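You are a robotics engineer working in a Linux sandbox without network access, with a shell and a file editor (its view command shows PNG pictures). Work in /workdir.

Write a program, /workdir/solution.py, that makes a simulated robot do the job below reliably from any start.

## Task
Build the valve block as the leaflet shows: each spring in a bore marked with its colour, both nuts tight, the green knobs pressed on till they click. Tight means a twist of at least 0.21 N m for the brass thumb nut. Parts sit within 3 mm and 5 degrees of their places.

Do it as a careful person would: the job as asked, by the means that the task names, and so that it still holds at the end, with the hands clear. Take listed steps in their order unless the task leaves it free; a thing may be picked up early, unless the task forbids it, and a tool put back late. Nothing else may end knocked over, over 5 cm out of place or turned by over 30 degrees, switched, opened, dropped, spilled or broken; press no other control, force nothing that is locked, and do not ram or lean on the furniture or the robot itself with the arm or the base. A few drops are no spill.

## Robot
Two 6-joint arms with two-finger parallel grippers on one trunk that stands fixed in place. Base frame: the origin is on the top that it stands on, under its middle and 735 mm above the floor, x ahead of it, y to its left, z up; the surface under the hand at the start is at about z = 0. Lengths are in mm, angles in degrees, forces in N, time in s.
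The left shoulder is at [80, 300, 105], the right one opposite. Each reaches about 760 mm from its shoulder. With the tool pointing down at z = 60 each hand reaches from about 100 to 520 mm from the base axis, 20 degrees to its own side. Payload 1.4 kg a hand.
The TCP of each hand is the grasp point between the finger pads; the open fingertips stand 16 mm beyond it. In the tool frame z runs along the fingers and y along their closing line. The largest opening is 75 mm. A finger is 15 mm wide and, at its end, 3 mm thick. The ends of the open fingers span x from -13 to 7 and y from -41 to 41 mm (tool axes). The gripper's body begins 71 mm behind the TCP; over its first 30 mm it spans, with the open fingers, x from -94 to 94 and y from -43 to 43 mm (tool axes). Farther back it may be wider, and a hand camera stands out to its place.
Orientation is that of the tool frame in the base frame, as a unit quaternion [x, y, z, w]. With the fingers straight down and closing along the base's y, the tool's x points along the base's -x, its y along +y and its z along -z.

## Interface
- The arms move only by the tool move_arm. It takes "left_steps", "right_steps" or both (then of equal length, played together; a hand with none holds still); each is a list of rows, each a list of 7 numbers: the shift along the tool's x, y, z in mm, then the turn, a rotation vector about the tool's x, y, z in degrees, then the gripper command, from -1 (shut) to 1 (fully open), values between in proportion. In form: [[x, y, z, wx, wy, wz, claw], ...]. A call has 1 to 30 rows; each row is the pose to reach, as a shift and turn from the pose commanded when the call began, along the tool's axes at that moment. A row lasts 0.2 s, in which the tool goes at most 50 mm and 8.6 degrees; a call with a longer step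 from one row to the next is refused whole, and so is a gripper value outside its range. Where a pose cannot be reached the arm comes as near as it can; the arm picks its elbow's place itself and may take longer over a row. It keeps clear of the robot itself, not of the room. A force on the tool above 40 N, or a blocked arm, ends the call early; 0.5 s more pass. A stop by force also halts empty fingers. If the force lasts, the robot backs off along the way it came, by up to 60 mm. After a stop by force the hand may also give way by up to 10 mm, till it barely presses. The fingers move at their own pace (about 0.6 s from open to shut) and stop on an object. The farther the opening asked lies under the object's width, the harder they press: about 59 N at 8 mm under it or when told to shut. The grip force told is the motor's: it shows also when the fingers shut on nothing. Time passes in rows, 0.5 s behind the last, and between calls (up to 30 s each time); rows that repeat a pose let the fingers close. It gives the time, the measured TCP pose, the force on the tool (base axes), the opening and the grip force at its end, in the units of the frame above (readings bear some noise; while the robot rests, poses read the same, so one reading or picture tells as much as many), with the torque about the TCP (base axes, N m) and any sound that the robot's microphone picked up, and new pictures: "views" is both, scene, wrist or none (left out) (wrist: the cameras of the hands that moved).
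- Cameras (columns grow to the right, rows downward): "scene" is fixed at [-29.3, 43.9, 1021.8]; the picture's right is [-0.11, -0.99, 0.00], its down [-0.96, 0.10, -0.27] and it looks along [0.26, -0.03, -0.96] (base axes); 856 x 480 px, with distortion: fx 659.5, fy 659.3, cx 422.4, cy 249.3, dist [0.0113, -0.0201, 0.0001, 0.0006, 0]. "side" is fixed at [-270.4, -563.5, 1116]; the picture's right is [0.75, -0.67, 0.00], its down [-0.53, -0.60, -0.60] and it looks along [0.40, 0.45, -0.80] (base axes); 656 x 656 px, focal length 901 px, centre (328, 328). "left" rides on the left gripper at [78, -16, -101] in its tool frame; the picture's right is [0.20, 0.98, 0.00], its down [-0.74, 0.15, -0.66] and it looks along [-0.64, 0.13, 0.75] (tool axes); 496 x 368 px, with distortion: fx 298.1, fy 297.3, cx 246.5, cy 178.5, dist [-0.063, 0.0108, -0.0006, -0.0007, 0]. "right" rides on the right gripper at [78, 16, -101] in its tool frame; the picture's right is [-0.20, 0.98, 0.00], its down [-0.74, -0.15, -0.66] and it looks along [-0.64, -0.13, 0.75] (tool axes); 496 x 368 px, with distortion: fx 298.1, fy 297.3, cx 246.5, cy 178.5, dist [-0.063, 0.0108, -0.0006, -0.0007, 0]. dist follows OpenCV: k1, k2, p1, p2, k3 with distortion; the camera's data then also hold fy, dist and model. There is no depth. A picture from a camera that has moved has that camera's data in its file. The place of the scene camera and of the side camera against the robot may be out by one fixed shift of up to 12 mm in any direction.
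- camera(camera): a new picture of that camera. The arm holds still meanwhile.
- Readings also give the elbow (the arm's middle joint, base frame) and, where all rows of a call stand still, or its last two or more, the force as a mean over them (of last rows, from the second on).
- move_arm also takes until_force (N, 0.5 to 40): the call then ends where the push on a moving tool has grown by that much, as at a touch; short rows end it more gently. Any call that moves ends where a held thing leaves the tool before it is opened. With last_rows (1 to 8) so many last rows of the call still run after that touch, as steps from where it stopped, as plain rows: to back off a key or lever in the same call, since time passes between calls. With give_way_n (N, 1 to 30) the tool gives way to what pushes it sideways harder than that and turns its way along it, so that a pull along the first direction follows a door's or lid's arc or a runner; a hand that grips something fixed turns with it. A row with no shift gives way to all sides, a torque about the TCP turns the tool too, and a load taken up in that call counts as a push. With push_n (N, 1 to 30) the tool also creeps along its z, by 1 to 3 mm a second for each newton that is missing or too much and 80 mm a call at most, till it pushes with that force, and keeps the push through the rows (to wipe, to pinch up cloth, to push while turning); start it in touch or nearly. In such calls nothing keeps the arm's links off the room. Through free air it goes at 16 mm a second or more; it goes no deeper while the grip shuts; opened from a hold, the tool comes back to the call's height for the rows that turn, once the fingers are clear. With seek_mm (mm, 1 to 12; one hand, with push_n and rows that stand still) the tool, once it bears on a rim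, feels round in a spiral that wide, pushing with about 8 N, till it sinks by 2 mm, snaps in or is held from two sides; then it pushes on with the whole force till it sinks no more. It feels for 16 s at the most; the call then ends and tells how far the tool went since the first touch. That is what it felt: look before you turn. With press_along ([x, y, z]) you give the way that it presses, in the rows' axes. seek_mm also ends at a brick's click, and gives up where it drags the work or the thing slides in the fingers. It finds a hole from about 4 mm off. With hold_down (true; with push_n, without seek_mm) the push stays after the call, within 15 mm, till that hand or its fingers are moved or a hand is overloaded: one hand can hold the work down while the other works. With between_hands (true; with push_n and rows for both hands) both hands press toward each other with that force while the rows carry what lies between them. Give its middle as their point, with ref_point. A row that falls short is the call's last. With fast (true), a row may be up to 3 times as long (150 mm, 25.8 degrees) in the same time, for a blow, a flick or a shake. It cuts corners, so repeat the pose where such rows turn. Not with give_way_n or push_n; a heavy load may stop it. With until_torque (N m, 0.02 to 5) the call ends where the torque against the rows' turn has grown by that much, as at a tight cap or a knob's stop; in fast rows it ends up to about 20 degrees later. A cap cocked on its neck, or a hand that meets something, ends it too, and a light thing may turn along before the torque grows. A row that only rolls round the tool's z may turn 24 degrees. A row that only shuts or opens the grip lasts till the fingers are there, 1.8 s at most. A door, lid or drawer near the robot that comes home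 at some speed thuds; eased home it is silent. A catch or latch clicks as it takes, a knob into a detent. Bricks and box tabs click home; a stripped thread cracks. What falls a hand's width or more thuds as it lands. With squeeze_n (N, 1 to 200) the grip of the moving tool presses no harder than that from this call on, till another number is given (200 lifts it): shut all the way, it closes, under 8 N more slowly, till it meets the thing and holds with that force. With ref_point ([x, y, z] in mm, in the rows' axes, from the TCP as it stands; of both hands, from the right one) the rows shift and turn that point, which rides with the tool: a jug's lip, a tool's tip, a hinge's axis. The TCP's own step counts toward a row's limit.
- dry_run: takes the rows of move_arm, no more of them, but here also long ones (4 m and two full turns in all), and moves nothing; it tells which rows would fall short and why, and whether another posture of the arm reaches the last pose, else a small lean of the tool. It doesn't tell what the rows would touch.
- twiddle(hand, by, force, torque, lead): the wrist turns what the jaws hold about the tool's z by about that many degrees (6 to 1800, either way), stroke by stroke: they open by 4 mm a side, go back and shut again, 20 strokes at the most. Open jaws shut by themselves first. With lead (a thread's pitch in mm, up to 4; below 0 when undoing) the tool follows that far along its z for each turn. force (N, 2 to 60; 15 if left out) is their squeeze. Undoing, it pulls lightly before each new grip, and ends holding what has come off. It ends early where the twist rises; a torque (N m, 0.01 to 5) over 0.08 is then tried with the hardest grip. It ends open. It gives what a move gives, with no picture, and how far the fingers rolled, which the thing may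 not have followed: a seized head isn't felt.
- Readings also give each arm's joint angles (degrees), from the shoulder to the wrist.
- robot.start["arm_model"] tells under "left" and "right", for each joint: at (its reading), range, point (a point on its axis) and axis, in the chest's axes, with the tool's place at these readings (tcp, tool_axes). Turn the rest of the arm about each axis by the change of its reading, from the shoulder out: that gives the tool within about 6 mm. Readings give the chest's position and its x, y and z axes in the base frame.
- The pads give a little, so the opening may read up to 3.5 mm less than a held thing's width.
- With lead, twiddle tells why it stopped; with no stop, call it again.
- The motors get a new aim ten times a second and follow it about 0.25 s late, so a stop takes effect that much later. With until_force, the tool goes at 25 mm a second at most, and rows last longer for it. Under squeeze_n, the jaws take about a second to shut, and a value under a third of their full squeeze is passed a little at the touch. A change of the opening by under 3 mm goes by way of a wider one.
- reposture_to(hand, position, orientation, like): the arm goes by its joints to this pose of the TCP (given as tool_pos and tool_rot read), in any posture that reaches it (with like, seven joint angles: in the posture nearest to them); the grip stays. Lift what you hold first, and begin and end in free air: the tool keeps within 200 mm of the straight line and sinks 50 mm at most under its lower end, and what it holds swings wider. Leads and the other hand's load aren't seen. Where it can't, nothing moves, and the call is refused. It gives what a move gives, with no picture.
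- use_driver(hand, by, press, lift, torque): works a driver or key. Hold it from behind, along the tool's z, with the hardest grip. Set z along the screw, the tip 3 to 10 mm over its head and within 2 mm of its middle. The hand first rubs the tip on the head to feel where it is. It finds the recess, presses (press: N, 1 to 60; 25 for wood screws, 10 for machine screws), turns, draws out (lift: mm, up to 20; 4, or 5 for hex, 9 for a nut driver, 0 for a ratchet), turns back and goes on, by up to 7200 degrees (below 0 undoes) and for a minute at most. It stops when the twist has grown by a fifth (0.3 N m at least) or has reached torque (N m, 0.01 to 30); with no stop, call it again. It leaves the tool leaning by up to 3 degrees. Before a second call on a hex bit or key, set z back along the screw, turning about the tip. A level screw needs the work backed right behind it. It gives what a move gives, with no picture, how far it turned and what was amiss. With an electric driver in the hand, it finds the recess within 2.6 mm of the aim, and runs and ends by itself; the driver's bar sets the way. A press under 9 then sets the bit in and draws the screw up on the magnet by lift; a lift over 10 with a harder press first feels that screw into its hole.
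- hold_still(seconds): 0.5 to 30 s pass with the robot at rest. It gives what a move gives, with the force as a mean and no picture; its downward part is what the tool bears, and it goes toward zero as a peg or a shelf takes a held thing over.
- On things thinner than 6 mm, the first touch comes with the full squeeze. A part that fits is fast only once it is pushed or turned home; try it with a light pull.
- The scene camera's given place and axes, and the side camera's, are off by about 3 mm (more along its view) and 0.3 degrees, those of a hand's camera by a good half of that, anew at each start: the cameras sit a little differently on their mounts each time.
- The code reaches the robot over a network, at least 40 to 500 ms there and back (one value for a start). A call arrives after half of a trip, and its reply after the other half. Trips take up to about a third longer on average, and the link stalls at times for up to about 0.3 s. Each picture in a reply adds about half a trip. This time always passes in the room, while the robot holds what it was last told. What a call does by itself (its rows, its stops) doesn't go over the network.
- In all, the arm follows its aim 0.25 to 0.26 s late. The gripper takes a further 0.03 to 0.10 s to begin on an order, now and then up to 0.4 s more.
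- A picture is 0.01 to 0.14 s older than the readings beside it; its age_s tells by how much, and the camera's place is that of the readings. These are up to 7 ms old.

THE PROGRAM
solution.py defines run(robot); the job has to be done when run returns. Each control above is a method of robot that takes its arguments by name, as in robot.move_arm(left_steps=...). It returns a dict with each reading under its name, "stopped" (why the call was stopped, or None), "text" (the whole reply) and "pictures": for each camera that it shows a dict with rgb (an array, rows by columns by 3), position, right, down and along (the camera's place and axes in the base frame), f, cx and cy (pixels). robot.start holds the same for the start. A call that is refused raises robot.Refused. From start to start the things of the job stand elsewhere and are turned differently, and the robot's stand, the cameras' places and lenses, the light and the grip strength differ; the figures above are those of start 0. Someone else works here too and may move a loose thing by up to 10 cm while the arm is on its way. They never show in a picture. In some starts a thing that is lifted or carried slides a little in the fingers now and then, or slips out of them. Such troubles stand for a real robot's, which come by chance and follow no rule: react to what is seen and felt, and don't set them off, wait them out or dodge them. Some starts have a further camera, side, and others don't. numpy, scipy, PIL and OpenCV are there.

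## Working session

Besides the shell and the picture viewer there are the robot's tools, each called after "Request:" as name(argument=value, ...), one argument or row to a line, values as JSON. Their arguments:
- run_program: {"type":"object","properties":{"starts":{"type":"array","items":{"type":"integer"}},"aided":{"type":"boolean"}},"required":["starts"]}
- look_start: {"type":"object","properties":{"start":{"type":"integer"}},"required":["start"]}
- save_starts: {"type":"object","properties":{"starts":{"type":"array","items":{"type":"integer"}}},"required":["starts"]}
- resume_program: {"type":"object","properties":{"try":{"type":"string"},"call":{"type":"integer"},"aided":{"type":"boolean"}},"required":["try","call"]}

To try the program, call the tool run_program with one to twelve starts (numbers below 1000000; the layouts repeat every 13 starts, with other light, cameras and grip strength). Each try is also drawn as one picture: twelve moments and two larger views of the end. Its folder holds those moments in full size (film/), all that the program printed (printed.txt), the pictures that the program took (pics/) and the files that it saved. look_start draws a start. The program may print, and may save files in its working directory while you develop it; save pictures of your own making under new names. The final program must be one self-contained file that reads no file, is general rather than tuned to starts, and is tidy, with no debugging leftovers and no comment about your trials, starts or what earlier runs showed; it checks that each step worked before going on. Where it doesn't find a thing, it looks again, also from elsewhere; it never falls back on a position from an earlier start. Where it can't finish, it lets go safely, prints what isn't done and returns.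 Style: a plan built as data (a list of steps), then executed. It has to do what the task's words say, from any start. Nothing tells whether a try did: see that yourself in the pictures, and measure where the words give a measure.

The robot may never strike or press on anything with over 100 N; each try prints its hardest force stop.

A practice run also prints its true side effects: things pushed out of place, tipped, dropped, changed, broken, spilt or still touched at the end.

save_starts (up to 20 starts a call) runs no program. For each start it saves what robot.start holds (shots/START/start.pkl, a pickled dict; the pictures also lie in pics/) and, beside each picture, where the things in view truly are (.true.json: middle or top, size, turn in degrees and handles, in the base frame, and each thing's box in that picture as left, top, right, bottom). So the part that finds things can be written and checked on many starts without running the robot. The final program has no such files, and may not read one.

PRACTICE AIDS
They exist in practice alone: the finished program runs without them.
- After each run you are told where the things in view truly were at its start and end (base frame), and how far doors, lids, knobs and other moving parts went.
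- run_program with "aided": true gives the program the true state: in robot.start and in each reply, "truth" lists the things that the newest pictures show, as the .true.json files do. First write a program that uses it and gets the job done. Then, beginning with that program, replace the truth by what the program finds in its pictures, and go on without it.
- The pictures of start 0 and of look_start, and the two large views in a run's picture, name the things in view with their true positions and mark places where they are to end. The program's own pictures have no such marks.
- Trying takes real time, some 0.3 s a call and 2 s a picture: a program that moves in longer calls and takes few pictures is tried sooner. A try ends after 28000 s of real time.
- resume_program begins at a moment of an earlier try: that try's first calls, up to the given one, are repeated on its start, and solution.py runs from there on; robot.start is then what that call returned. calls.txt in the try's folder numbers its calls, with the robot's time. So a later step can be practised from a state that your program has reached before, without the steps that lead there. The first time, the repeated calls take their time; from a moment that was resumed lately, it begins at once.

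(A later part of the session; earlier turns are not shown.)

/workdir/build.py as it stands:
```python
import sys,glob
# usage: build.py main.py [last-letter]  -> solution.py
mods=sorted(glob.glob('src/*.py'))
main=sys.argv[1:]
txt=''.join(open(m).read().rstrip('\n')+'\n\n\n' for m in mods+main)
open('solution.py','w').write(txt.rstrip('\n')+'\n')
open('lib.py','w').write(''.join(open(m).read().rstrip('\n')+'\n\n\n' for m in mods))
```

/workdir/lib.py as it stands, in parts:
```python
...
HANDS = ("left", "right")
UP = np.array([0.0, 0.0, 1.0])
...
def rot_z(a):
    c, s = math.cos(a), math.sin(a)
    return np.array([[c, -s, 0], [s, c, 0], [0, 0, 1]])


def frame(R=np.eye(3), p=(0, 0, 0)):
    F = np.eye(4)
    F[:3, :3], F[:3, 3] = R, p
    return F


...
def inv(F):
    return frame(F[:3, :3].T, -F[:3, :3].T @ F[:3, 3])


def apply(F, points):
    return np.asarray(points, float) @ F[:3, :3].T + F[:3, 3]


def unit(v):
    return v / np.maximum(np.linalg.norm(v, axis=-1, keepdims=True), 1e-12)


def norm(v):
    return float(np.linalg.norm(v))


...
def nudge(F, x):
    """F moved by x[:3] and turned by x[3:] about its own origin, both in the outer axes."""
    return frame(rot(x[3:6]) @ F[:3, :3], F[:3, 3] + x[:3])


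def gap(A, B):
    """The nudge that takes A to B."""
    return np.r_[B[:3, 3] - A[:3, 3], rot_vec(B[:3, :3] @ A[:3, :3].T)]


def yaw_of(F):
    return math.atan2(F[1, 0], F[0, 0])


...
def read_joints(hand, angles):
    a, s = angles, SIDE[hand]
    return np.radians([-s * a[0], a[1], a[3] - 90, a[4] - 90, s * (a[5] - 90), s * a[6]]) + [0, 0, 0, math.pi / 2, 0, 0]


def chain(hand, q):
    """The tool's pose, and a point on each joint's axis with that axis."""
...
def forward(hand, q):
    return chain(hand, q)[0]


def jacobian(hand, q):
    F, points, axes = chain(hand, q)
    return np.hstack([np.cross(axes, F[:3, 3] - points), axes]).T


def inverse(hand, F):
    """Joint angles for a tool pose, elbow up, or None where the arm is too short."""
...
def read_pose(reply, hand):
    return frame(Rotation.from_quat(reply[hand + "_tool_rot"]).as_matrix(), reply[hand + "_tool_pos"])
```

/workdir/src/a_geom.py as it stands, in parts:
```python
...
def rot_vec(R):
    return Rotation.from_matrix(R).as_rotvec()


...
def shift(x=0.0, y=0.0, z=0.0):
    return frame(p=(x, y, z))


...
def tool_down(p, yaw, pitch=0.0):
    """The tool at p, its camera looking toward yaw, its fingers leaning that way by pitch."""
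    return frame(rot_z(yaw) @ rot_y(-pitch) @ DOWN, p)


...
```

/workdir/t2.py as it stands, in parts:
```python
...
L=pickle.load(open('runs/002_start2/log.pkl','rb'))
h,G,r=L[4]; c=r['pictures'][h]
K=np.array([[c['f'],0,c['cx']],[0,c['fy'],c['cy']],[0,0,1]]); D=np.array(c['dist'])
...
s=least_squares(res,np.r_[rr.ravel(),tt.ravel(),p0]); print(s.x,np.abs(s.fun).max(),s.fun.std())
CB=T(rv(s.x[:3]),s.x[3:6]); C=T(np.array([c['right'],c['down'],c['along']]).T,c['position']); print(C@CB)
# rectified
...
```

```bash
cd /workdir; cat > t3.py <<'E'
from lib import *
import pickle
np.set_printoptions(precision=2,suppress=True,linewidth=160)
L=pickle.load(open('runs/003_start2/log.pkl','rb'))
prev={}
for h,G,r,tag in L:
    q=inverse(h,read_pose(r,h)); qc=inverse(h,G)
    if h in prev and tag=='big' and h=='left' and np.random.rand()<.4: print(np.degrees(qc-prev[h]).round(0),'err',np.degrees(q-qc), r[h+'_ft_force'])
    prev[h]=qc
for h in HANDS:
  for j in range(6):
    rows=[(np.degrees(inverse(hh,G)[j]),np.degrees(inverse(hh,read_pose(r,hh))[j])) for hh,G,r,tag in L if hh==h and tag==f'j{j}']
    a=np.array(rows); a-=a[-1,0]
    if j==0: print(a[:,0])
    print(a[:,1])
E
python3 t3.py
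```

```text
[-28.  23. -23.  -4.  -7.  38.] err [ 0.37 -0.44  0.57  0.99  0.24 -0.42] [-1.6, 2.9, -0.7]
[ -0. -13.  12.  -4.  15.  16.] err [ 0.31  0.83 -0.45 -0.36 -0.36 -0.4 ] [3.0, -1.7, 1.8]
[ -6.  -3.   5.  -2.   4. -45.] err [ 0.21  0.94 -0.6   0.43 -0.25  0.6 ] [1.3, -2.8, 1.1]
[ -4.  18. -25.  20.  13.   3.] err [ 0.26 -0.86  0.99 -0.42 -0.25 -0.33] [-1.3, 3.3, -1.3]
[ -0.  -7.  10. -10.  -8. -46.] err [ 0.32  0.82 -0.47  0.48  0.2   0.3 ] [0.8, -0.6, 0.7]
[  4.   6. -11.   8. -12.  13.] err [-0.16 -0.64  0.74 -0.2   0.39 -0.37] [-2.7, 1.7, -1.1]
[ -1.  -9.  15. -10.  15. -27.] err [ 0.12  0.94 -0.79  0.53 -0.15  0.53] [1.2, -1.8, 0.7]
[  9.  -3.  -1.   5. -17.  -1.] err [-0.26  0.62 -0.36 -0.36  0.61  0.47] [1.3, -1.0, 0.9]
[ -5.   0.  -5.  10.   7. -31.] err [ 0.32 -0.17 -0.12 -0.03 -0.24  0.46] [-1.3, 2.3, -0.7]
[  7.  -3.  13.   2. -12.  18.] err [-0.24  1.04 -0.98  0.41  0.33 -0.57] [1.8, -2.8, 2.6]
[ 3.  1. -3.  6. 15. 20.] err [-0.07 -0.12  0.56 -0.41 -0.6  -0.66] [-0.1, -1.1, -0.4]
[-11.   9. -14.   2.  -5. -37.] err [ 0.31 -0.51  0.39 -0.18  0.17  0.47] [-0.8, 3.0, -1.2]
[ -3.  -5.  12.   1.  16. -27.] err [ 0.34  0.95 -0.76 -0.05 -0.19  0.62] [1.4, -1.6, 1.9]
[ -7.   6. -11.  -7.  -8. -18.] err [ 0.4  -0.69  0.59  0.73  0.28  0.66] [-1.5, 3.3, -1.2]
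[ 12.  -1.  -5.   6. -16.   4.] err [-0.14  1.06  0.6  -0.09  0.42 -0.33] [0.1, 0.3, -1.3]
[-14.  -9.   5.  -9.  14. -25.] err [ 0.41  0.87 -0.74  0.54 -0.56  0.54] [2.2, -2.0, 0.9]
[ 15.  -2.   5.   5. -20. -26.] err [ 0.03  0.67 -0.96 -0.02  0.26  0.16] [1.1, -2.2, 1.7]
[-1.  5.  2.  6.  5. -4.] err [ 0.3  -0.71 -0.65 -0.23 -0.34  0.43] [0.7, -0.5, 0.6]
[  9.  -6.   1. -13. -23.  20.] err [-0.23  0.81 -0.59  0.73  0.45 -0.26] [1.7, -2.1, 1.4]
[ -2.  -3.   4.  11.  15. -35.] err [ 0.49  1.05 -1.07 -0.28 -0.55  0.06] [1.2, -2.0, 1.2]
[ -3. -14.  25. -10.   7.   3.] err [ 0.36  0.99 -1.32  0.86 -0.43 -0.48] [1.2, -1.9, 1.5]
[ 1.  5. -9.  5. -4. -3.] err [-0.12 -0.98  1.18 -0.32  0.11  0.11] [-0.9, 0.2, -1.1]
[ 8. -7.  5. -4. -2. 33.] err [-0.01  0.82 -0.69  0.48 -0.04 -0.61] [2.4, -2.1, 0.3]
[ 11.   5.  -1.  -7. -18.  -2.] err [-0.13 -0.24 -0.88  0.93  0.18  0.34] [-0.1, -0.4, 1.6]
[-13.   4.  -5.  14.  18.  18.] err [ 0.45 -0.58  0.58 -0.36 -0.41 -0.67] [0.4, 0.3, -0.5]
[  1.  -8.   8. -12.  -6. -24.] err [-0.04  0.63 -0.57  0.46  0.15  0.31] [1.6, -1.8, 1.8]
[ 0.3  0.6  0.9  1.2  1.5  2.   1.5  1.   0.5  0.  -0.5 -1.  -1.5 -2.  -1.   0. ]
[ 0.08  0.42  0.69  1.01  1.32  1.8   1.69  1.3   0.79  0.27 -0.13 -0.67 -1.3  -1.73 -1.44 -0.32]
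[-0.06 -0.09  0.64  0.6   0.78  1.63  1.62  1.45  1.36  0.72  0.25 -0.33 -0.61 -1.15 -1.09 -0.45]
[-0.03  0.07  0.81  1.    0.92  1.67  1.75  1.44  0.56  0.56  0.08 -0.8  -1.46 -2.06 -1.7  -0.71]
[ 0.37  0.34  0.36  1.19  1.15  1.67  1.87  1.87  0.94  0.58  0.14 -0.28 -0.72 -1.18 -1.33 -0.28]
[ 0.1   0.1   0.26  0.51  1.16  1.24  1.16  1.17  0.69  0.36 -0.37 -0.93 -1.09 -1.75 -1.32 -0.68]
[ 0.08  0.24  0.86  0.86  1.17  1.31  1.27  1.09  0.77  0.31 -0.03 -0.57 -1.41 -1.53 -1.41 -0.32]
[ 0.3  0.6  0.9  1.2  1.5  2.   1.5  1.   0.5  0.  -0.5 -1.  -1.5 -2.  -1.   0. ]
[ 0.32  0.44  0.74  0.94  1.24  1.68  1.51  1.28  0.74  0.22 -0.28 -0.84 -1.27 -1.68 -1.33 -0.36]
[ 0.46  0.45  0.57  0.52  0.73  1.64  1.67  1.67  1.5   1.05  0.47 -0.04 -0.4  -0.71 -0.68 -0.63]
[-0.03  0.28  0.47  0.55  0.8   1.25  1.16  1.26  0.76  0.07 -0.31 -1.07 -1.74 -1.91 -1.66 -0.83]
[ 0.13  0.29  0.59  0.66  1.06  1.37  1.58  1.38  0.93  0.39  0.02 -0.74 -0.93 -1.78 -1.13 -0.35]
[ 0.04  0.38  0.45  0.61  0.85  1.58  1.57  1.25  1.08  0.34 -0.23 -0.23 -1.03 -1.61 -1.36 -0.39]
[ 0.1   0.34  0.36  0.87  0.86  1.43  1.39  1.39  1.08  0.17 -0.04 -0.82 -1.08 -1.75 -1.54 -0.59]
```

```bash
cd /workdir; cat > src/b_view.py <<'E'
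# ---------------------------------------------------------------- pictures

class View:
    """A picture with its lens; pose is the camera's place in the base frame."""

    def __init__(self, picture, pose=None):
        self.rgb = np.asarray(picture["rgb"], np.float32)
        self.f = np.array([picture["f"], picture.get("fy", picture["f"])], float)
        self.c = np.array([picture["cx"], picture["cy"]], float)
        self.dist = np.array(picture.get("dist", np.zeros(5)), float)
        self.size = np.array(self.rgb.shape[1::-1])
        self.free = np.ones(self.rgb.shape[:2], np.float32)
        if pose is None:
            axes = np.array([picture["right"], picture["down"], picture["along"]], float).T
            pose = frame(Rotation.from_matrix(axes).as_matrix(), picture["position"])
        self.pose = pose
        self.cache = {}

    def pixels(self, P):
        """Pixels of points given in the camera's own frame."""
        z = np.maximum(P[..., 2], 1.0)
        x, y = np.clip(P[..., 0] / z, -1.6, 1.6), np.clip(P[..., 1] / z, -1.6, 1.6)
        k1, k2, p1, p2, k3 = self.dist
        r2 = x * x + y * y
        g = 1 + r2 * (k1 + r2 * (k2 + r2 * k3))
        u = x * g + 2 * p1 * x * y + p2 * (r2 + 2 * x * x)
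        v = y * g + p1 * (r2 + 2 * y * y) + 2 * p2 * x * y
        return np.stack([u, v], -1) * self.f + self.c

    def project(self, P):
        return self.pixels(apply(inv(self.pose), P))

    def own_rays(self, uv):
        K = np.array([[self.f[0], 0, self.c[0]], [0, self.f[1], self.c[1]], [0, 0, 1]])
        xy = cv2.undistortPoints(np.asarray(uv, float).reshape(-1, 1, 2), K, self.dist)[:, 0]
        return unit(np.c_[xy, np.ones(len(xy))]).reshape(np.shape(uv)[:-1] + (3,))

    def rays(self, uv):
        return self.own_rays(uv) @ self.pose[:3, :3].T

    def on_plane(self, uv, z):
        d, o = self.rays(uv), self.pose[:3, 3]
        return o + d * ((z - o[2]) / np.minimum(d[..., 2:], -1e-3))

    def sees(self, uv):
        return sample(self.free, uv, 0.0) > 0.99

    def channel(self, name):
        if name not in self.cache:
            self.cache[name] = CHANNELS[name](self).astype(np.float32)
        return self.cache[name]


def sample(image, uv, outside=None):
    uv = np.asarray(uv, np.float32)
    flat = uv.reshape(-1, 2)
    if not len(flat):
        return np.zeros(uv.shape[:-1] + image.shape[2:], np.float32)
    pad = -len(flat) % 512
    grid = np.vstack([flat, np.zeros((pad, 2), np.float32)]).reshape(-1, 512, 2)
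    border = cv2.BORDER_REPLICATE if outside is None else cv2.BORDER_CONSTANT
    out = cv2.remap(image, grid, None, cv2.INTER_LINEAR, borderMode=border, borderValue=outside or 0.0)
    return out.reshape((-1,) + image.shape[2:])[:len(flat)].reshape(uv.shape[:-1] + image.shape[2:])


def _mix(view, weights):
    return view.rgb @ np.array(weights, np.float32)


def _share(view, weights):
    return _mix(view, weights) / (view.rgb.sum(2) + 20.0)


CHANNELS = {
    "light": lambda v: _mix(v, (0.33, 0.34, 0.33)),
    "red": lambda v: _mix(v, (1, -0.6, -0.4)),
    "blue": lambda v: _mix(v, (-0.8, -0.2, 1)),
    "redness": lambda v: _share(v, (1, -1.5, 0.5)),
    "blueness": lambda v: _share(v, (-1, 0, 1)),
}


def blobs(mask, least, most=1e9):
    n, labels, stats, centres = cv2.connectedComponentsWithStats(mask.astype(np.uint8), connectivity=4)
    return [(centres[k], stats[k, 4], labels == k) for k in range(1, n) if least <= stats[k, 4] <= most]


# ---------------------------------------------------------------- fitting outlines to edges

class Outline:
    """Points on a thing's edges: at, out (the way across the edge), face (normal of the face that must be
    turned to the camera), the channel to look in, and whether it rises (1) or falls (-1) going out, or either (0)."""

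    def __init__(self, parts=()):
        self.parts = list(parts)

    def add(self, at, out, channel, sign, face=UP, weight=1.0):
        at = np.asarray(at, float).reshape(-1, 3)
        self.parts.append((at, np.broadcast_to(out, at.shape), np.broadcast_to(face, at.shape), channel, sign, weight))
        return self

    def line(self, a, b, out, n, *args, **kwargs):
        t = (np.arange(n)[:, None] + 0.5) / n
        return self.add(np.array(a) * (1 - t) + np.array(b) * t, np.array(out, float), *args, **kwargs)

    def circle(self, centre, radius, n, *args, **kwargs):
        return self.add(np.array(centre) + radius * ring(n), ring(n), *args, **kwargs)

    def patch(self, centre, u, v, nu, nv, *args, **kwargs):
        c, u, v = (np.array(a, float) for a in (centre, u, v))
        for s in (1, -1):
            self.line(c + s * v - 0.88 * u, c + s * v + 0.88 * u, unit(s * v), nu, *args, **kwargs)
            self.line(c + s * u - 0.7 * v, c + s * u + 0.7 * v, unit(s * u), nv, *args, **kwargs)
        return self


def ring(n):
    a = 2 * math.pi * (np.arange(n) + 0.5) / n
    return np.c_[np.cos(a), np.sin(a), np.zeros(n)]


def match_edges(view, outline, F, reach, least=3.0):
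    """For the outline at F (camera frame): its points, and the edge found near each with normal and weight."""
    at, out, face = (np.vstack([p[k] for p in outline.parts]) for k in range(3))
    count = [len(p[0]) for p in outline.parts]
    names, sign, weight = (np.repeat([p[k] for p in outline.parts], count) for k in (3, 4, 5))
    P, R = apply(F, at), F[:3, :3]
    uv = view.pixels(P)
    along = view.pixels(P + 0.1 * np.cross(face, out) @ R.T) - uv
    normal = unit(along[:, ::-1] * (1, -1))
    normal *= np.sign(((view.pixels(P + 0.1 * out @ R.T) - uv) * normal).sum(1, keepdims=True))
    keep = ((face @ R.T * unit(P)).sum(1) < -0.12) & (P[:, 2] > 20)
    keep &= view.sees(uv + 2 * normal) & view.sees(uv - 2 * normal)
    at, uv, normal, names, sign, weight = (a[keep] for a in (at, uv, normal, names, sign, weight))
    steps = np.arange(-reach - 1.5, reach + 1.51, 0.5)
    line = uv[:, None] + steps[:, None] * normal[:, None]
    side = 0.7 * normal[:, None, ::-1] * (1, -1)
    profile = np.zeros(line.shape[:2], np.float32)
    for name in set(names):
        m = names == name
        profile[m] = sum(sample(view.channel(name), line[m] + s * side[m]) for s in (-1, 0, 1)) / 3
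    slope = (profile[:, 4:] - profile[:, :-4] + profile[:, 3:-1] - profile[:, 1:-3]) / 3
    slope = np.where(sign[:, None] == 0, np.abs(slope), slope * sign[:, None]) * view.sees(line[:, 2:-2])
    steps = steps[2:-2]
    peak = (slope[:, 1:-1] >= slope[:, :-2]) & (slope[:, 1:-1] > slope[:, 2:])
    k = np.argmax(slope[:, 1:-1] * peak * (1 - 0.5 * (steps[1:-1] / reach) ** 2), 1) + 1
    i = np.arange(len(k))
    a, b, c = slope[i, k - 1], slope[i, k], slope[i, k + 1]
    offset = steps[k] + 0.25 * (a - c) / np.minimum(a - 2 * b + c, -1e-6)
    found = peak[i, k - 1] & (b > least)
    return at, uv + np.clip(offset, -reach, reach)[:, None] * normal, normal, weight * found * np.minimum(1.0, b / (3 * least))


class Fit:
    """A fitted pose in the base frame, the share and count of seen points that lie on edges, and what the edges tell."""

    def __init__(self, pose, share, count, info):
        self.pose, self.share, self.count, self.info = pose, share, count, info


def fit_outline(view, outline, start, spread, reaches=(6, 4, 2.5, 2), prior=None, noise=0.8):
    """Moves the outline from start onto the picture's edges; spread is how far from the prior it may be
    (six standard deviations, or a covariance)."""
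    prior = start if prior is None else prior
    spread = np.asarray(spread, float)
    stiff = np.diag(spread ** -2.0) if spread.ndim == 1 else np.linalg.inv(spread)
    F, to_camera, info, share, count = start, inv(view.pose), np.zeros((6, 6)), 0.0, 0
    for reach in reaches:
        shape = outline(F) if callable(outline) else outline
        at, uv, normal, weight = match_edges(view, shape, to_camera @ F, reach)
        if (weight > 0).sum() < 4:
            return Fit(F, 0.0, 0, np.zeros((6, 6)))
        for scale in (0.6 * reach, 0.35 * reach, 0.25 * reach):
            arm = at @ F[:3, :3].T
            P = apply(to_camera, arm + F[:3, 3])
            here = view.pixels(P)
            miss = ((uv - here) * normal).sum(1)
            J = np.stack([((view.pixels(P + 0.01 * e) - here) * normal).sum(1) for e in to_camera[:3, :3].T], 1) / 0.01
            J = np.hstack([J, np.cross(arm, J)])
            w = weight / (1 + (miss / scale) ** 2) ** 2 / noise ** 2
            info = J.T @ (J * w[:, None])
            F = nudge(F, np.linalg.solve(info + stiff, J.T @ (w * miss) - stiff @ gap(prior, F)))
        good = (weight > 0) & (np.abs(miss) < 0.8)
        share, count = float(good.mean()), int(good.sum())
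    return Fit(F, share, count, info)


def draw_outline(image, view, outline, F, colour=(255, 255, 0), zoom=1):
    shape = outline(F) if callable(outline) else outline
    for part in shape.parts:
        for u in view.project(apply(F, part[0])):
            if np.abs(u).max() < 3000:
                cv2.circle(image, tuple(int(a) for a in (u + 0.5) * zoom), 1 if zoom > 1 else 0, colour, -1)
E
cat > t4.py <<'E'
from lib import *
import pickle
np.set_printoptions(precision=2,suppress=True,linewidth=160)
L=pickle.load(open('runs/003_start2/log.pkl','rb'))
cols=['red','blue','blue','red']
def marks(pitch=38,hw=12,y=19.5,hy=3.3,sz=-9,sh=5,sy=25):
    o=Outline(); C=[]
    for k in range(4):
        x=(k-1.5)*pitch
        for s in (1,-1):
            o.patch((x,s*y,0),(hw,0,0),(0,hy,0),8,3,cols[k],-1); C.append((x,s*y,0,cols[k]=='red'))
        o.patch((x,sy,sz),(hw,0,0),(0,0,sh),8,3,cols[k],-1,face=np.array([0,1.,0]),weight=.01); C.append((x,sy,sz,cols[k]=='red'))
    return o,np.array(C)
o,C=marks()
def coarse(v,B):
    bl=[(c,1) for c,a,m in blobs(v.channel('redness')>.27,25)]+[(c,0) for c,a,m in blobs(v.channel('blueness')>.15,25)]
    if len(bl)<4: return None
    U=np.array([b[0] for b in bl]); K=np.array([b[1] for b in bl])
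    best=None
    for u,k in bl:
        for c in C[(C[:,3]==k)&(C[:,2]==0)]:
            d=v.on_plane(u,B[2,3])-apply(B,c[:3])
            if norm(d)>45: continue
            F=nudge(B,np.r_[d,0,0,0])
            for it,th in enumerate((14,10,6,4)):
                uv=v.project(apply(F,C[:,:3])); D=np.linalg.norm(uv[:,None]-U,axis=2)+1e3*(C[:,3:]!=K)
                j=D.argmin(1); e=D.min(1); w=np.exp(-.5*(e/th)**2)
                J=np.stack([(v.project(apply(nudge(F,x*1e-3),C[:,:3]))-uv).ravel()/1e-3 for x in np.eye(6)],1)
                W=np.repeat(w,2)/4; S=np.diag(np.array([20,20,15,.1,.1,.1])**-2.)
                F=nudge(F,np.linalg.solve(J.T@(J*W[:,None])+S,J.T@(W*(U[j]-uv).ravel())-S@gap(B,F)))
            if best is None or w.sum()>best[0]: best=(w.sum(),F)
    return best
B=frame(rot_z(np.radians(86)),[268,15,48])
out=[];ims=[]
for n,(h,G,r,tag) in enumerate(L):
    if tag=='via': continue
    v=View(r['pictures'][h]); v.free=cv2.erode((v.channel('light')>-1).astype(np.float32),np.ones((3,3)))
    b=coarse(v,B)
    if b is None: continue
    f=fit_outline(v,o,b[1],[20,20,20,.2,.2,.2])
    out.append((n,h,tag,inv(v.pose)@f.pose,f.share,f.count,b[0],v.pose,f.info))
    if n%27==3:
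        im=cv2.resize(v.rgb.astype(np.uint8),None,fx=1,fy=1); draw_outline(im,v,o,f.pose,zoom=1); ims.append(im)
        print(n,round(b[0],1),round(f.share,2),f.count,gap(B,f.pose)*[1,1,1,57,57,57])
pickle.dump(out,open('fits.pkl','wb'))
ims=ims[:12]; ims+=[ims[0]*0]*(12-len(ims))
cv2.imwrite('v/a.png',np.vstack([np.hstack(ims[i*4:i*4+4]) for i in range(3)])[...,::-1])
E
python3 build.py; time python3 t4.py
```

```text
3 9.9 0.89 201 [ 2.99 21.43 -0.29  7.9   4.   -0.06]
30 3.9 0.91 85 [14.25 17.56  8.11  7.73  2.83 -0.09]
57 5.8 0.94 126 [-7.69 23.61 -6.99  7.5   4.51  0.04]
84 10.7 0.84 222 [-0.45 13.48  4.6   6.32  5.09  0.1 ]
111 11.9 0.86 228 [-1.29 15.31  3.43  6.46  4.88  0.01]
138 11.9 0.87 229 [-1.92 14.58  3.46  6.37  4.95 -0.04]
165 3.4 1.0 118 [ -5.12 -15.12   0.47  -0.39   0.05   2.83]
192 3.3 0.4 58 [ 32.75 -15.56   7.53  -1.18 -23.37   3.16]
219 7.6 0.89 209 [ -8.4  -14.81   0.63  -0.56   0.18   3.58]
246 11.7 0.84 222 [ -7.09 -15.34   0.6   -0.59  -0.03   3.43]
273 11.9 0.86 226 [ -7.02 -15.64  -0.04  -0.63   0.08   3.31]
300 11.9 0.87 230 [ -6.41 -15.37   0.29  -0.49  -0.02   3.29]
real	0m35.772s
user	0m35.107s
sys	0m0.690s
```

View /workdir/v/a.png

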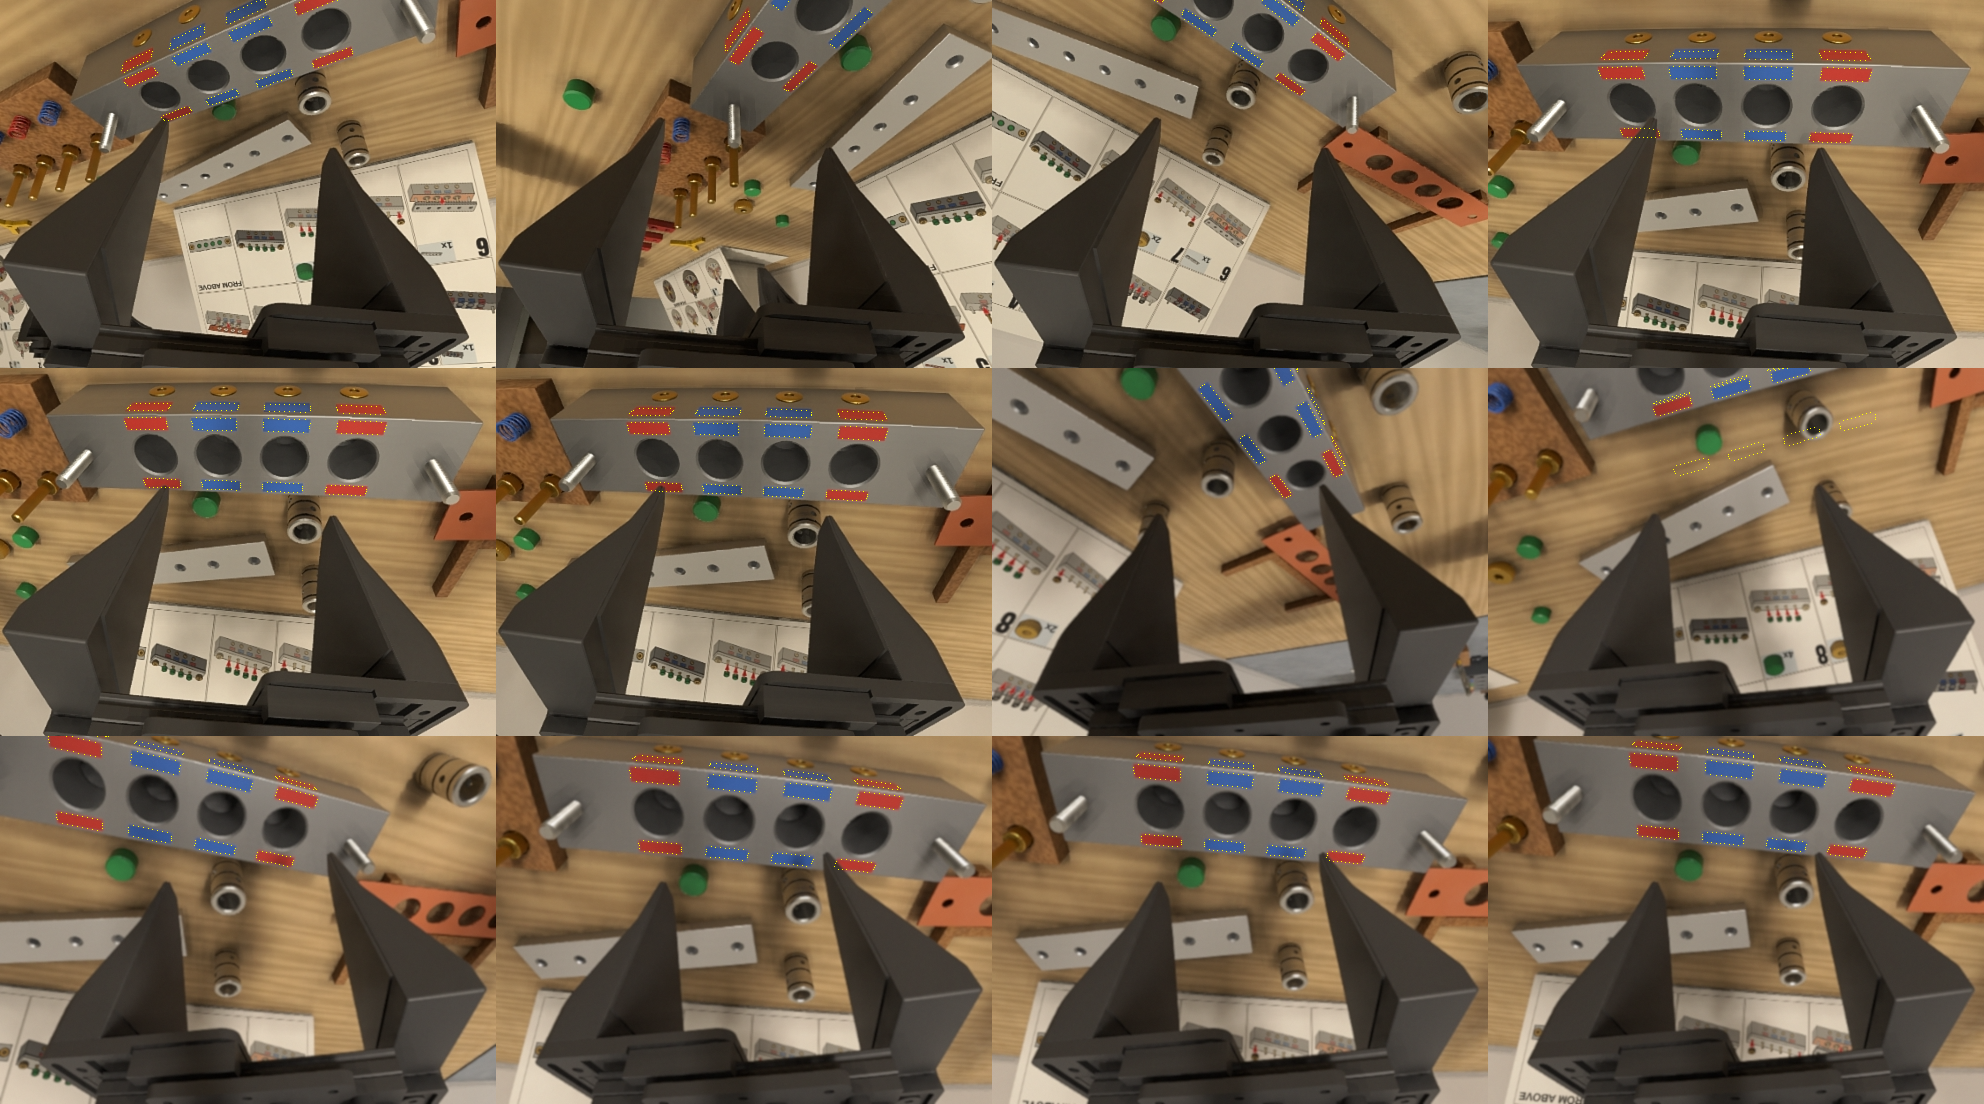

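```bash
cd /workdir; cat > t5.py <<'E'
from lib import *
import pickle
np.set_printoptions(precision=2,suppress=True,linewidth=160)
L=pickle.load(open('runs/003_start2/log.pkl','rb'))
fits=[f for f in pickle.load(open('fits.pkl','rb')) if f[2]=='big' and f[5]>150]
cols=['red','blue','blue','red']
def model(p):
    hw,y,hy,sz,sh,sy,shw,L2,W2,br,H=p
    o=Outline()
    for k in range(4):
        x=(k-1.5)*38
        for s in (1,-1):
            o.patch((x,s*y,0),(hw,0,0),(0,hy,0),8,3,cols[k],-1)
        o.patch((x,sy,sz),(shw,0,0),(0,0,sh),8,3,cols[k],-1,face=np.array([0,1.,0]))
        o.circle((x,0,0),br,24,'light',1,weight=.01)
    o.line((-110,-W2,0),(110,-W2,0),(0,-1,0),30,'blueness100',-1,weight=.01)
    for s in (1,-1): o.line((s*L2,-22,0),(s*L2,22,0),(s,0,0),10,'blueness100',-1,weight=.01)
    o.line((-110,sy,-H),(110,sy,-H),(0,0,-1),30,'light',1,face=np.array([0,1.,0]),weight=.01)
    return o
CHANNELS['blueness100']=lambda v:300*v.channel('blueness')
p=np.array([12,19.5,3.3,-9,5,25,12,115,25,13.5,48.])
for h in HANDS:
  p0=p.copy()
  F=[f[3] for f in fits if f[1]==h]; V=[View(L[f[0]][2]['pictures'][h],np.eye(4)) for f in fits if f[1]==h]
  for it in range(4):
    o=model(p0); A=np.zeros((len(p),)*2); b=np.zeros(len(p))
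    allat=np.vstack([q[0] for q in o.parts]); dat=[np.vstack([q[0] for q in model(p0+.01*e).parts])-allat for e in np.eye(len(p))]
    for i,v in enumerate(V):
        F[i]=fit_outline(v,o,F[i],[20,20,20,.2,.2,.2],(2.5,2)).pose
        at,uv,nn,w=match_edges(v,o,F[i],2.5)
        idx=np.abs(at[:,None]-allat).sum(2).argmin(1)
        here=v.project(apply(F[i],at)); m=((uv-here)*nn).sum(1); w=w/(1+(m/.6)**2)**2
        J=np.stack([((v.project(apply(F[i],at+d[idx]))-here)*nn).sum(1)/.01 for d in dat]+[((v.project(apply(nudge(F[i],e*1e-4),at))-here)*nn).sum(1)/1e-4 for e in np.eye(6)],1)
        H=J.T@(J*w[:,None]); g=J.T@(w*m); n=len(p); Hi=np.linalg.inv(H[n:,n:])
        A+=H[:n,:n]-H[:n,n:]@Hi@H[n:,:n]; b+=g[:n]-H[:n,n:]@Hi@g[n:]
    p0+=np.linalg.solve(A+1e-6*np.eye(len(p)),b)
  print(h,len(V),p0)
E
python3 t5.py
```

```text
left 31 [ 11.99  19.51   3.5   -9.95   6.18  25.1   12.03 115.49  24.78  13.84  48.92]
right 37 [ 11.97  19.52   3.46  -9.94   6.26  25.1   12.08 115.32  25.04  13.57  48.98]
```

```bash
cd /workdir; sed -i 's/hy=3.3,sz=-9,sh=5,sy=25/hy=3.5,sz=-10,sh=6.2,sy=25.1/; s/,weight=.01); C/); C/' t4.py; python3 t4.py >/dev/null; cat > t6.py <<'E'
from lib import *
import pickle
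np.set_printoptions(precision=2,suppress=True,linewidth=180)
L=pickle.load(open('runs/003_start2/log.pkl','rb'))
S=pickle.load(open('shots/2/start.pkl','rb'))
allf=pickle.load(open('fits.pkl','rb'))
def grav(h,q):
    F,P,A=chain(h,q)
    ms=[(1,(P[1]+P[2])/2,1.2),(2,(P[2]+P[3])/2,1.0),(3,P[3]*.5+P[4]*.5,.4),(4,P[4],.4),(5,apply(F,[-40,0,-100]),.7)]
    t=np.zeros(6)
    for j in range(6):
        for k,c,m in ms:
            if k>=j: t[j]+=A[j]@np.cross(c-P[j],[0,0,-9.81*m])/1000
    return t
D={}
for h in HANDS:
    d=[]
    for n,hh,tag,CB,share,count,sc,vp,info in allf:
        if hh!=h or count<110 or share<.8: continue
        r=L[n][2]; q=inverse(h,read_pose(r,h)); qc=inverse(h,L[n][1]); qj=read_joints(h,r[h+'_joint angles'])
        qp=inverse(h,read_pose(L[n-1][2],h))
        d.append(dict(n=n,tag=tag,q=q,qj=qj,qc=qc,dq=q-qp,CB=CB,g=grav(h,q),mount=inv(read_pose(r,h))@vp,vp=vp))
    D[h]=d
pickle.dump(D,open('D.pkl','wb'))
def fit(use,qk='q'):
    def unpack(x):
        B=frame(rot_z(np.radians(86)+x[2]/100),[268+x[0],15+x[1],49+x[3]])
        return B,{h:x[4+30*i:34+30*i] for i,h in enumerate(HANDS)}
    M={h:nudge(D[h][0]['mount'],np.mean([gap(D[h][0]['mount'],d['mount']) for d in D[h]],0)) for h in HANDS}
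    sig=np.r_[np.full(6,5.),np.full(6,.3*('g' in use)+1e-6),np.full(6,1*('b' in use)+1e-6),[2,2,2,.3,.3,.3],np.full(6,1*('s' in use)+1e-6)]
    def errs(x,tags):
        B,P=unpack(x); out={}
        for h in HANDS:
            p=P[h]; e=[]
            for d in D[h]:
                if tags and d['tag'] not in tags: continue
                q=d[qk]+np.radians(p[:6]+p[6:12]*d['g']+p[12:18]*np.tanh(d['dq']/.01)+p[24:30]*np.tanh(d['g']/.05))
                Tt=forward(h,q); Mm=nudge(M[h],p[18:24]*[1,1,1,.01745,.01745,.01745])
                e.append(gap(Tt,B@inv(d['CB'])@inv(Mm))*[1,1,1,57.3,57.3,57.3])
            out[h]=np.array(e)
        return out
    def res(x):
        e=errs(x,['big']); return np.r_[np.vstack([e[h]/[1,1,1,.3,.3,.3] for h in HANDS]).ravel(),x[4:34]/sig,x[34:]/sig,x[3]/1]
    s=least_squares(res,np.zeros(64),x_scale=np.r_[1,1,1,1,sig,sig]); B,P=unpack(s.x); e=errs(s.x,['big'])
    print('==',use,qk,B[:3,3],np.degrees(yaw_of(B)))
    for h in HANDS: print(h,len(e[h]),'rms',e[h].std(0),'\n',P[h].reshape(5,6))
    return s.x,errs
fit('');fit('','qj');fit('g');x,errs=fit('gbs')
for j in range(6):
    e=errs(x,[f'j{j}'])['left']; d=[d for d in D['left'] if d['tag']==f'j{j}']
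    print(j,np.array([np.degrees(np.linalg.solve(jacobian('left',a['q']),b*[1,1,1,.01745,.01745,.01745]))[j] for a,b in zip(d,e)]), e.std(0))
E
time python3 t6.py
```

```text
==  q [281.02 -14.59  50.06] 86.93724427326977
left 44 rms [0.63 0.63 0.57 0.12 0.14 0.18] 
 [[-2.45 -0.38  0.04 -7.81 -0.18  3.43]
 [ 0.    0.    0.    0.    0.    0.  ]
 [-0.    0.   -0.   -0.   -0.   -0.  ]
 [-0.83 -0.86  1.48 -0.05  0.    0.03]
 [-0.   -0.    0.    0.    0.    0.  ]]
right 50 rms [0.71 0.62 0.38 0.12 0.18 0.17] 
 [[-3.81 -0.33  0.64 -0.68  0.3   1.56]
 [-0.    0.    0.    0.    0.    0.  ]
 [-0.   -0.   -0.   -0.   -0.   -0.  ]
 [ 0.7   0.23 -2.65 -0.07  0.   -0.01]
 [-0.   -0.    0.    0.    0.    0.  ]]
==  qj [281.22 -14.68  50.08] 86.8987619653455
left 44 rms [0.64 0.63 0.61 0.12 0.13 0.19] 
 [[-2.44 -0.32 -0.06 -7.77 -0.17  3.37]
 [ 0.    0.    0.    0.    0.    0.  ]
 [-0.    0.   -0.   -0.   -0.   -0.  ]
 [-0.75 -0.85  1.54 -0.03  0.02  0.03]
 [ 0.   -0.   -0.    0.    0.    0.  ]]
right 50 rms [0.74 0.61 0.48 0.14 0.18 0.17] 
 [[-3.83 -0.33  0.6  -0.63  0.28  1.54]
 [-0.    0.    0.    0.    0.    0.  ]
 [-0.   -0.    0.   -0.   -0.   -0.  ]
 [ 0.64  0.19 -2.5  -0.1  -0.01 -0.01]
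 [ 0.   -0.    0.    0.    0.    0.  ]]
== g q [280.03 -13.97  49.87] 86.96963862516841
left 44 rms [0.61 0.65 0.41 0.1  0.15 0.18] 
 [[-2.52 -1.43 -0.19 -7.89 -0.18  3.52]
 [ 0.    0.1   0.11  0.15  0.12  0.02]
 [-0.    0.   -0.   -0.   -0.   -0.  ]
 [-0.9  -0.84  1.95 -0.07 -0.01  0.03]
 [ 0.   -0.   -0.    0.    0.    0.  ]]
right 50 rms [0.65 0.61 0.28 0.11 0.17 0.17] 
 [[-3.63 -0.88 -0.21 -0.57  0.28  1.42]
 [ 0.    0.06  0.14  0.41  0.27  0.01]
 [-0.   -0.    0.   -0.   -0.   -0.  ]
 [ 0.73  0.2  -1.59 -0.07  0.   -0.01]
 [-0.   -0.   -0.    0.    0.    0.  ]]
== gbs q [279.67 -14.47  49.69] 86.851948442011
left 44 rms [0.4  0.47 0.39 0.08 0.12 0.09] 
 [[-2.62 -1.02  0.48 -8.13 -0.16  3.5 ]
 [ 0.    0.06  0.01 -0.03  0.01  0.  ]
 [-0.14 -0.   -0.05 -0.04 -0.11 -0.04]
 [-0.98 -0.79  0.65 -0.04 -0.02  0.03]
 [ 0.   -0.04  0.02  0.02  0.04  0.37]]
right 50 rms [0.4  0.29 0.22 0.07 0.15 0.09] 
 [[-3.63 -1.1   0.27 -0.64  0.28  1.28]
 [ 0.    0.08  0.08  0.21  0.    0.  ]
 [-0.13 -0.06 -0.05 -0.03 -0.07 -0.06]
 [ 0.83 -0.03 -1.48 -0.1  -0.06  0.  ]
 [-0.   -0.04  0.01  0.13  0.16  0.32]]
0 [ 0.02 -0.    0.03  0.05  0.02  0.05  0.1   0.14  0.25  0.13  0.2   0.14  0.14  0.12  0.04  0.1 ] [0.32 0.15 0.15 0.04 0.08 0.07]
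1 [-0.2  -0.12 -0.41 -0.08 -0.14 -0.26 -0.32 -0.08  0.1   0.06 -0.09 -0.07  0.17 -0.02 -0.17 -0.08] [0.12 0.15 0.38 0.12 0.1  0.06]
2 [ 0.15 -0.   -0.09  0.04  0.15  0.09  0.   -0.03 -0.01 -0.09  0.05  0.17  0.14  0.14  0.13  0.14] [0.28 0.19 0.16 0.07 0.04 0.04]
3 [-0.12 -0.04  0.05 -0.06 -0.02  0.    0.01  0.    0.02  0.14  0.04 -0.04 -0.    0.03  0.01 -0.19] [0.2  0.3  0.15 0.06 0.05 0.05]
4 [ 0.04 -0.03 -0.01 -0.01  0.12 -0.03  0.02  0.02  0.03  0.17  0.11 -0.02  0.06  0.03  0.01  0.02] [0.34 0.26 0.12 0.06 0.07 0.05]
5 [-0.09 -0.17 -0.14 -0.19 -0.11 -0.14 -0.1   0.05  0.05  0.13  0.03  0.03 -0.02 -0.03 -0.01 -0.08] [0.22 0.2  0.1  0.07 0.06 0.06]
real	1m4.393s
user	1m7.710s
sys	0m0.289s
```

```bash
cd /workdir
cat > t3.py <<'E'
from lib import *
import pickle
np.set_printoptions(precision=2,suppress=True,linewidth=160)
L=pickle.load(open('runs/003_start2/log.pkl','rb'))
for h in HANDS:
  E=[];TAU=[];DQ=[];prev=None
  for hh,G,r,tag in L:
    if hh!=h: continue
    q=read_joints(h,r[h+'_joint angles']); qc=inverse(h,G)
    if prev is not None and tag=='big':
        J=jacobian(h,q); J[:3]/=1000
        E.append(np.degrees(qc-q)); TAU.append(J.T@np.r_[r[h+'_ft_force'],r[h+'_torque']]); DQ.append(np.degrees(qc-prev))
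    prev=qc
  E,TAU,DQ=map(np.array,(E,TAU,DQ))
  for j in range(6):
    m=np.abs(DQ[:,j])>3
    A=np.c_[np.sign(DQ[m,j]),np.ones(m.sum())]; c=np.linalg.lstsq(A,E[m,j],rcond=None)[0]
    k=np.polyfit(np.radians(E[:,j]),TAU[:,j],1)
    print(h,j,'band,bias',c,'res',(A@c-E[m,j]).std().round(2),'kp',k,'tau res',(np.polyval(k,np.radians(E[:,j]))-TAU[:,j]).std().round(3))
for j in range(6):
    rows=[(np.degrees(inverse(hh,G)),np.degrees(read_joints(hh,r[hh+'_joint angles']))) for hh,G,r,tag in L if hh=='left' and tag==f'j{j}']
    a=np.array(rows); a-=a[-1,0]
    if j==0: print(a[:,0,j])
    print(a[:,1,j])
    if j==5: print(a[:,1].T)
E
python3 t3.py
```

```text
left 0 band,bias [ 0.24 -0.08] res 0.09 kp [-23.7   0. ] tau res 0.205
left 1 band,bias [ 0.7  -0.13] res 0.15 kp [20.5   0.08] tau res 0.303
left 2 band,bias [0.58 0.13] res 0.29 kp [-62.81   0.16] tau res 0.48
left 3 band,bias [ 0.35 -0.21] res 0.22 kp [28.87  0.08] tau res 0.563
left 4 band,bias [0.34 0.04] res 0.18 kp [0.03 0.01] tau res 0.101
left 5 band,bias [0.41 0.01] res 0.13 kp [-0.82  0.01] tau res 0.06
right 0 band,bias [ 0.21 -0.07] res 0.08 kp [-11.27  -0.03] tau res 0.231
right 1 band,bias [ 0.73 -0.08] res 0.19 kp [23.34  0.12] tau res 0.305
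right 2 band,bias [ 0.58 -0.05] res 0.27 kp [-70.65  -0.02] tau res 0.443
right 3 band,bias [0.32 0.01] res 0.21 kp [41.3  0. ] tau res 0.59
right 4 band,bias [0.38 0.03] res 0.13 kp [-2.44 -0.  ] tau res 0.101
right 5 band,bias [0.41 0.06] res 0.16 kp [-1.58  0.  ] tau res 0.065
[ 0.3  0.6  0.9  1.2  1.5  2.   1.5  1.   0.5  0.  -0.5 -1.  -1.5 -2.  -1.   0. ]
[ 0.08  0.48  0.68  0.98  1.28  1.78  1.68  1.28  0.88  0.28 -0.12 -0.62 -1.22 -1.72 -1.42 -0.32]
[-0.12 -0.02  0.58  0.68  0.78  1.58  1.58  1.48  1.38  0.78  0.18 -0.32 -0.72 -1.22 -1.12 -0.42]
[ 0.07  0.07  0.77  0.97  0.97  1.67  1.77  1.37  0.57  0.47  0.17 -0.73 -1.43 -1.93 -1.63 -0.63]
[ 0.35  0.35  0.35  1.15  1.15  1.65  1.85  1.75  1.05  0.65  0.35 -0.35 -0.65 -1.15 -1.25 -0.25]
[ 0.1  0.1  0.3  0.5  1.2  1.2  1.2  1.1  0.6  0.4 -0.3 -1.  -1.1 -1.8 -1.4 -0.7]
[ 0.01  0.21  0.81  0.81  1.11  1.31  1.21  1.11  0.81  0.41  0.01 -0.59 -1.29 -1.59 -1.29 -0.39]
[[-0.02 -0.02 -0.02 -0.02  0.08 -0.02  0.08 -0.02  0.08  0.08  0.08  0.08 -0.02  0.08  0.08 -0.02]
 [ 0.08  0.08  0.08  0.08  0.08  0.08  0.08  0.08  0.08  0.08  0.08  0.08  0.08  0.08  0.08  0.08]
 [-0.43 -0.53 -0.53 -0.53 -0.53 -0.53 -0.53 -0.43 -0.43 -0.53 -0.53 -0.53 -0.53 -0.53 -0.53 -0.43]
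 [ 0.15  0.25  0.25  0.25  0.25  0.25  0.25  0.05  0.15  0.15  0.15  0.15  0.15  0.15  0.15  0.05]
 [-0.6  -0.5  -0.4  -0.4  -0.5  -0.4  -0.4  -0.3  -0.3  -0.3  -0.3  -0.3  -0.3  -0.3  -0.3  -0.3 ]
 [ 0.01  0.21  0.81  0.81  1.11  1.31  1.21  1.11  0.81  0.41  0.01 -0.59 -1.29 -1.59 -1.29 -0.39]]
```

```bash
cd /workdir; cat > exp/e2.py <<'E'
import pickle
np.set_printoptions(precision=2,suppress=True,linewidth=170)
LOG=[]
BAND=np.radians([.24,.72,.58,.35,.36,.41])
def run(robot):
    rng=np.random.default_rng(1)
    h='left'
    st={'cmd':read_pose(robot.start,h)}
    def play(poses,claw=-1,tag='',**kw):
        rows=[]
        for G in poses:
            D=inv(st['cmd'])@G
            rows.append([float(x) for x in [*D[:3,3],*np.degrees(rot_vec(D[:3,:3])),claw]])
        r=robot.move_arm(**{h+'_steps':rows},views='none',**kw)
        st['cmd']=poses[-1]; st['q']=inverse(h,read_pose(r,h)); LOG.append((tag,poses[-1],r))
        if 'reach' in r['text'] or r['stopped']: print(r['text'])
        return r
    def path(G,step=30):
        g=gap(st['cmd'],G); n=int(max(norm(g[:3])/step,norm(g[3:])/.12))+1
        return [nudge(st['cmd'],g*k/n) for k in range(1,n+1)]
    G0=tool_down([300,130,130],-.5,.17)
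    play(path(G0))
    r=robot.reposture_to(hand=h,position=[float(x) for x in G0[:3,3]],orientation=[float(x) for x in Rotation.from_matrix(G0[:3,:3]).as_quat()])
    print(r['text']); st['q']=inverse(h,read_pose(r,h))
    def dith(q,n,a,rep=1):
        return [forward(h,q+BAND*a*(1-k/n)*(-1)**k) for k in range(n+1) for _ in range(rep)]
    for mode in ['plain','ff','d6','d12','d12b','d7x2','d24','ffslow']:
        E=[];Q=[];t0=r['time']
        for k in range(14):
            G=nudge(G0,np.r_[rng.normal(0,4,3),0,0,0]); q=inverse(h,G)
            if mode=='plain': P=[G,G]
            elif mode=='ff': P=[forward(h,q+BAND*np.sign(q-st['q']))]*2
            elif mode=='ffslow': P=[forward(h,st['q']+(q-st['q'])*t+BAND*np.sign(q-st['q'])) for t in np.linspace(0,1,5)]
            elif mode=='d6': P=dith(q,6,3)
            elif mode=='d12': P=dith(q,12,3)
            elif mode=='d12b': P=dith(q,12,2)
            elif mode=='d7x2': P=dith(q,7,2.2,2)
            elif mode=='d24': P=dith(q,24,2.5)
            r=play(P,tag=mode); E.append(gap(G,read_pose(r,h))[:3]); Q.append(np.degrees(st['q']-q))
        E=np.array(E); Q=np.array(Q); print(mode,'mean',E.mean(0),'sd',E.std(0),'q',Q.mean(0),Q.std(0),(r['time']-t0)/14)
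    # contact
    for pitch,yaw in ((0,-.4),(.18,-.4)):
        G=tool_down([260,150,60],yaw,pitch); G[:2,3]=[370,140]
        play(path(G))
        for z in list(range(40,-31,-5))+[-10,10,30]:
            G2=G.copy(); G2[2,3]=z; r=play([G2,G2],tag='press')
            print(z,np.array(r['left_tool_pos']),r['left_ft_force'],r['left_torque'],np.degrees(inverse(h,G2)-st['q']))
            if r['stopped']: break
        play(path(G))
    for kw in (dict(until_force=4),dict(push_n=10)):
        G2=G.copy(); G2[2,3]=-10 if 'until_force' in kw else 25
        if 'push_n' in kw: play(path(G2)); r=play([G2]*8,tag='kw',**kw)
        else: r=play(path(G2,8),tag='kw',**kw)
        print(kw,r['text'])
        st['cmd']=read_pose(r,h); a=st['cmd']
        r=play(path(shift(0,0,30)@a)); r=play(dith(inverse(h,st['cmd']),12,3)); print('after',gap(st['cmd'],read_pose(r,h)))
        st['cmd']=read_pose(r,h); play(path(G))
    pickle.dump(LOG,open('log.pkl','wb'))
E
python3 build.py exp/e2.py
```

```text
(no output)
```

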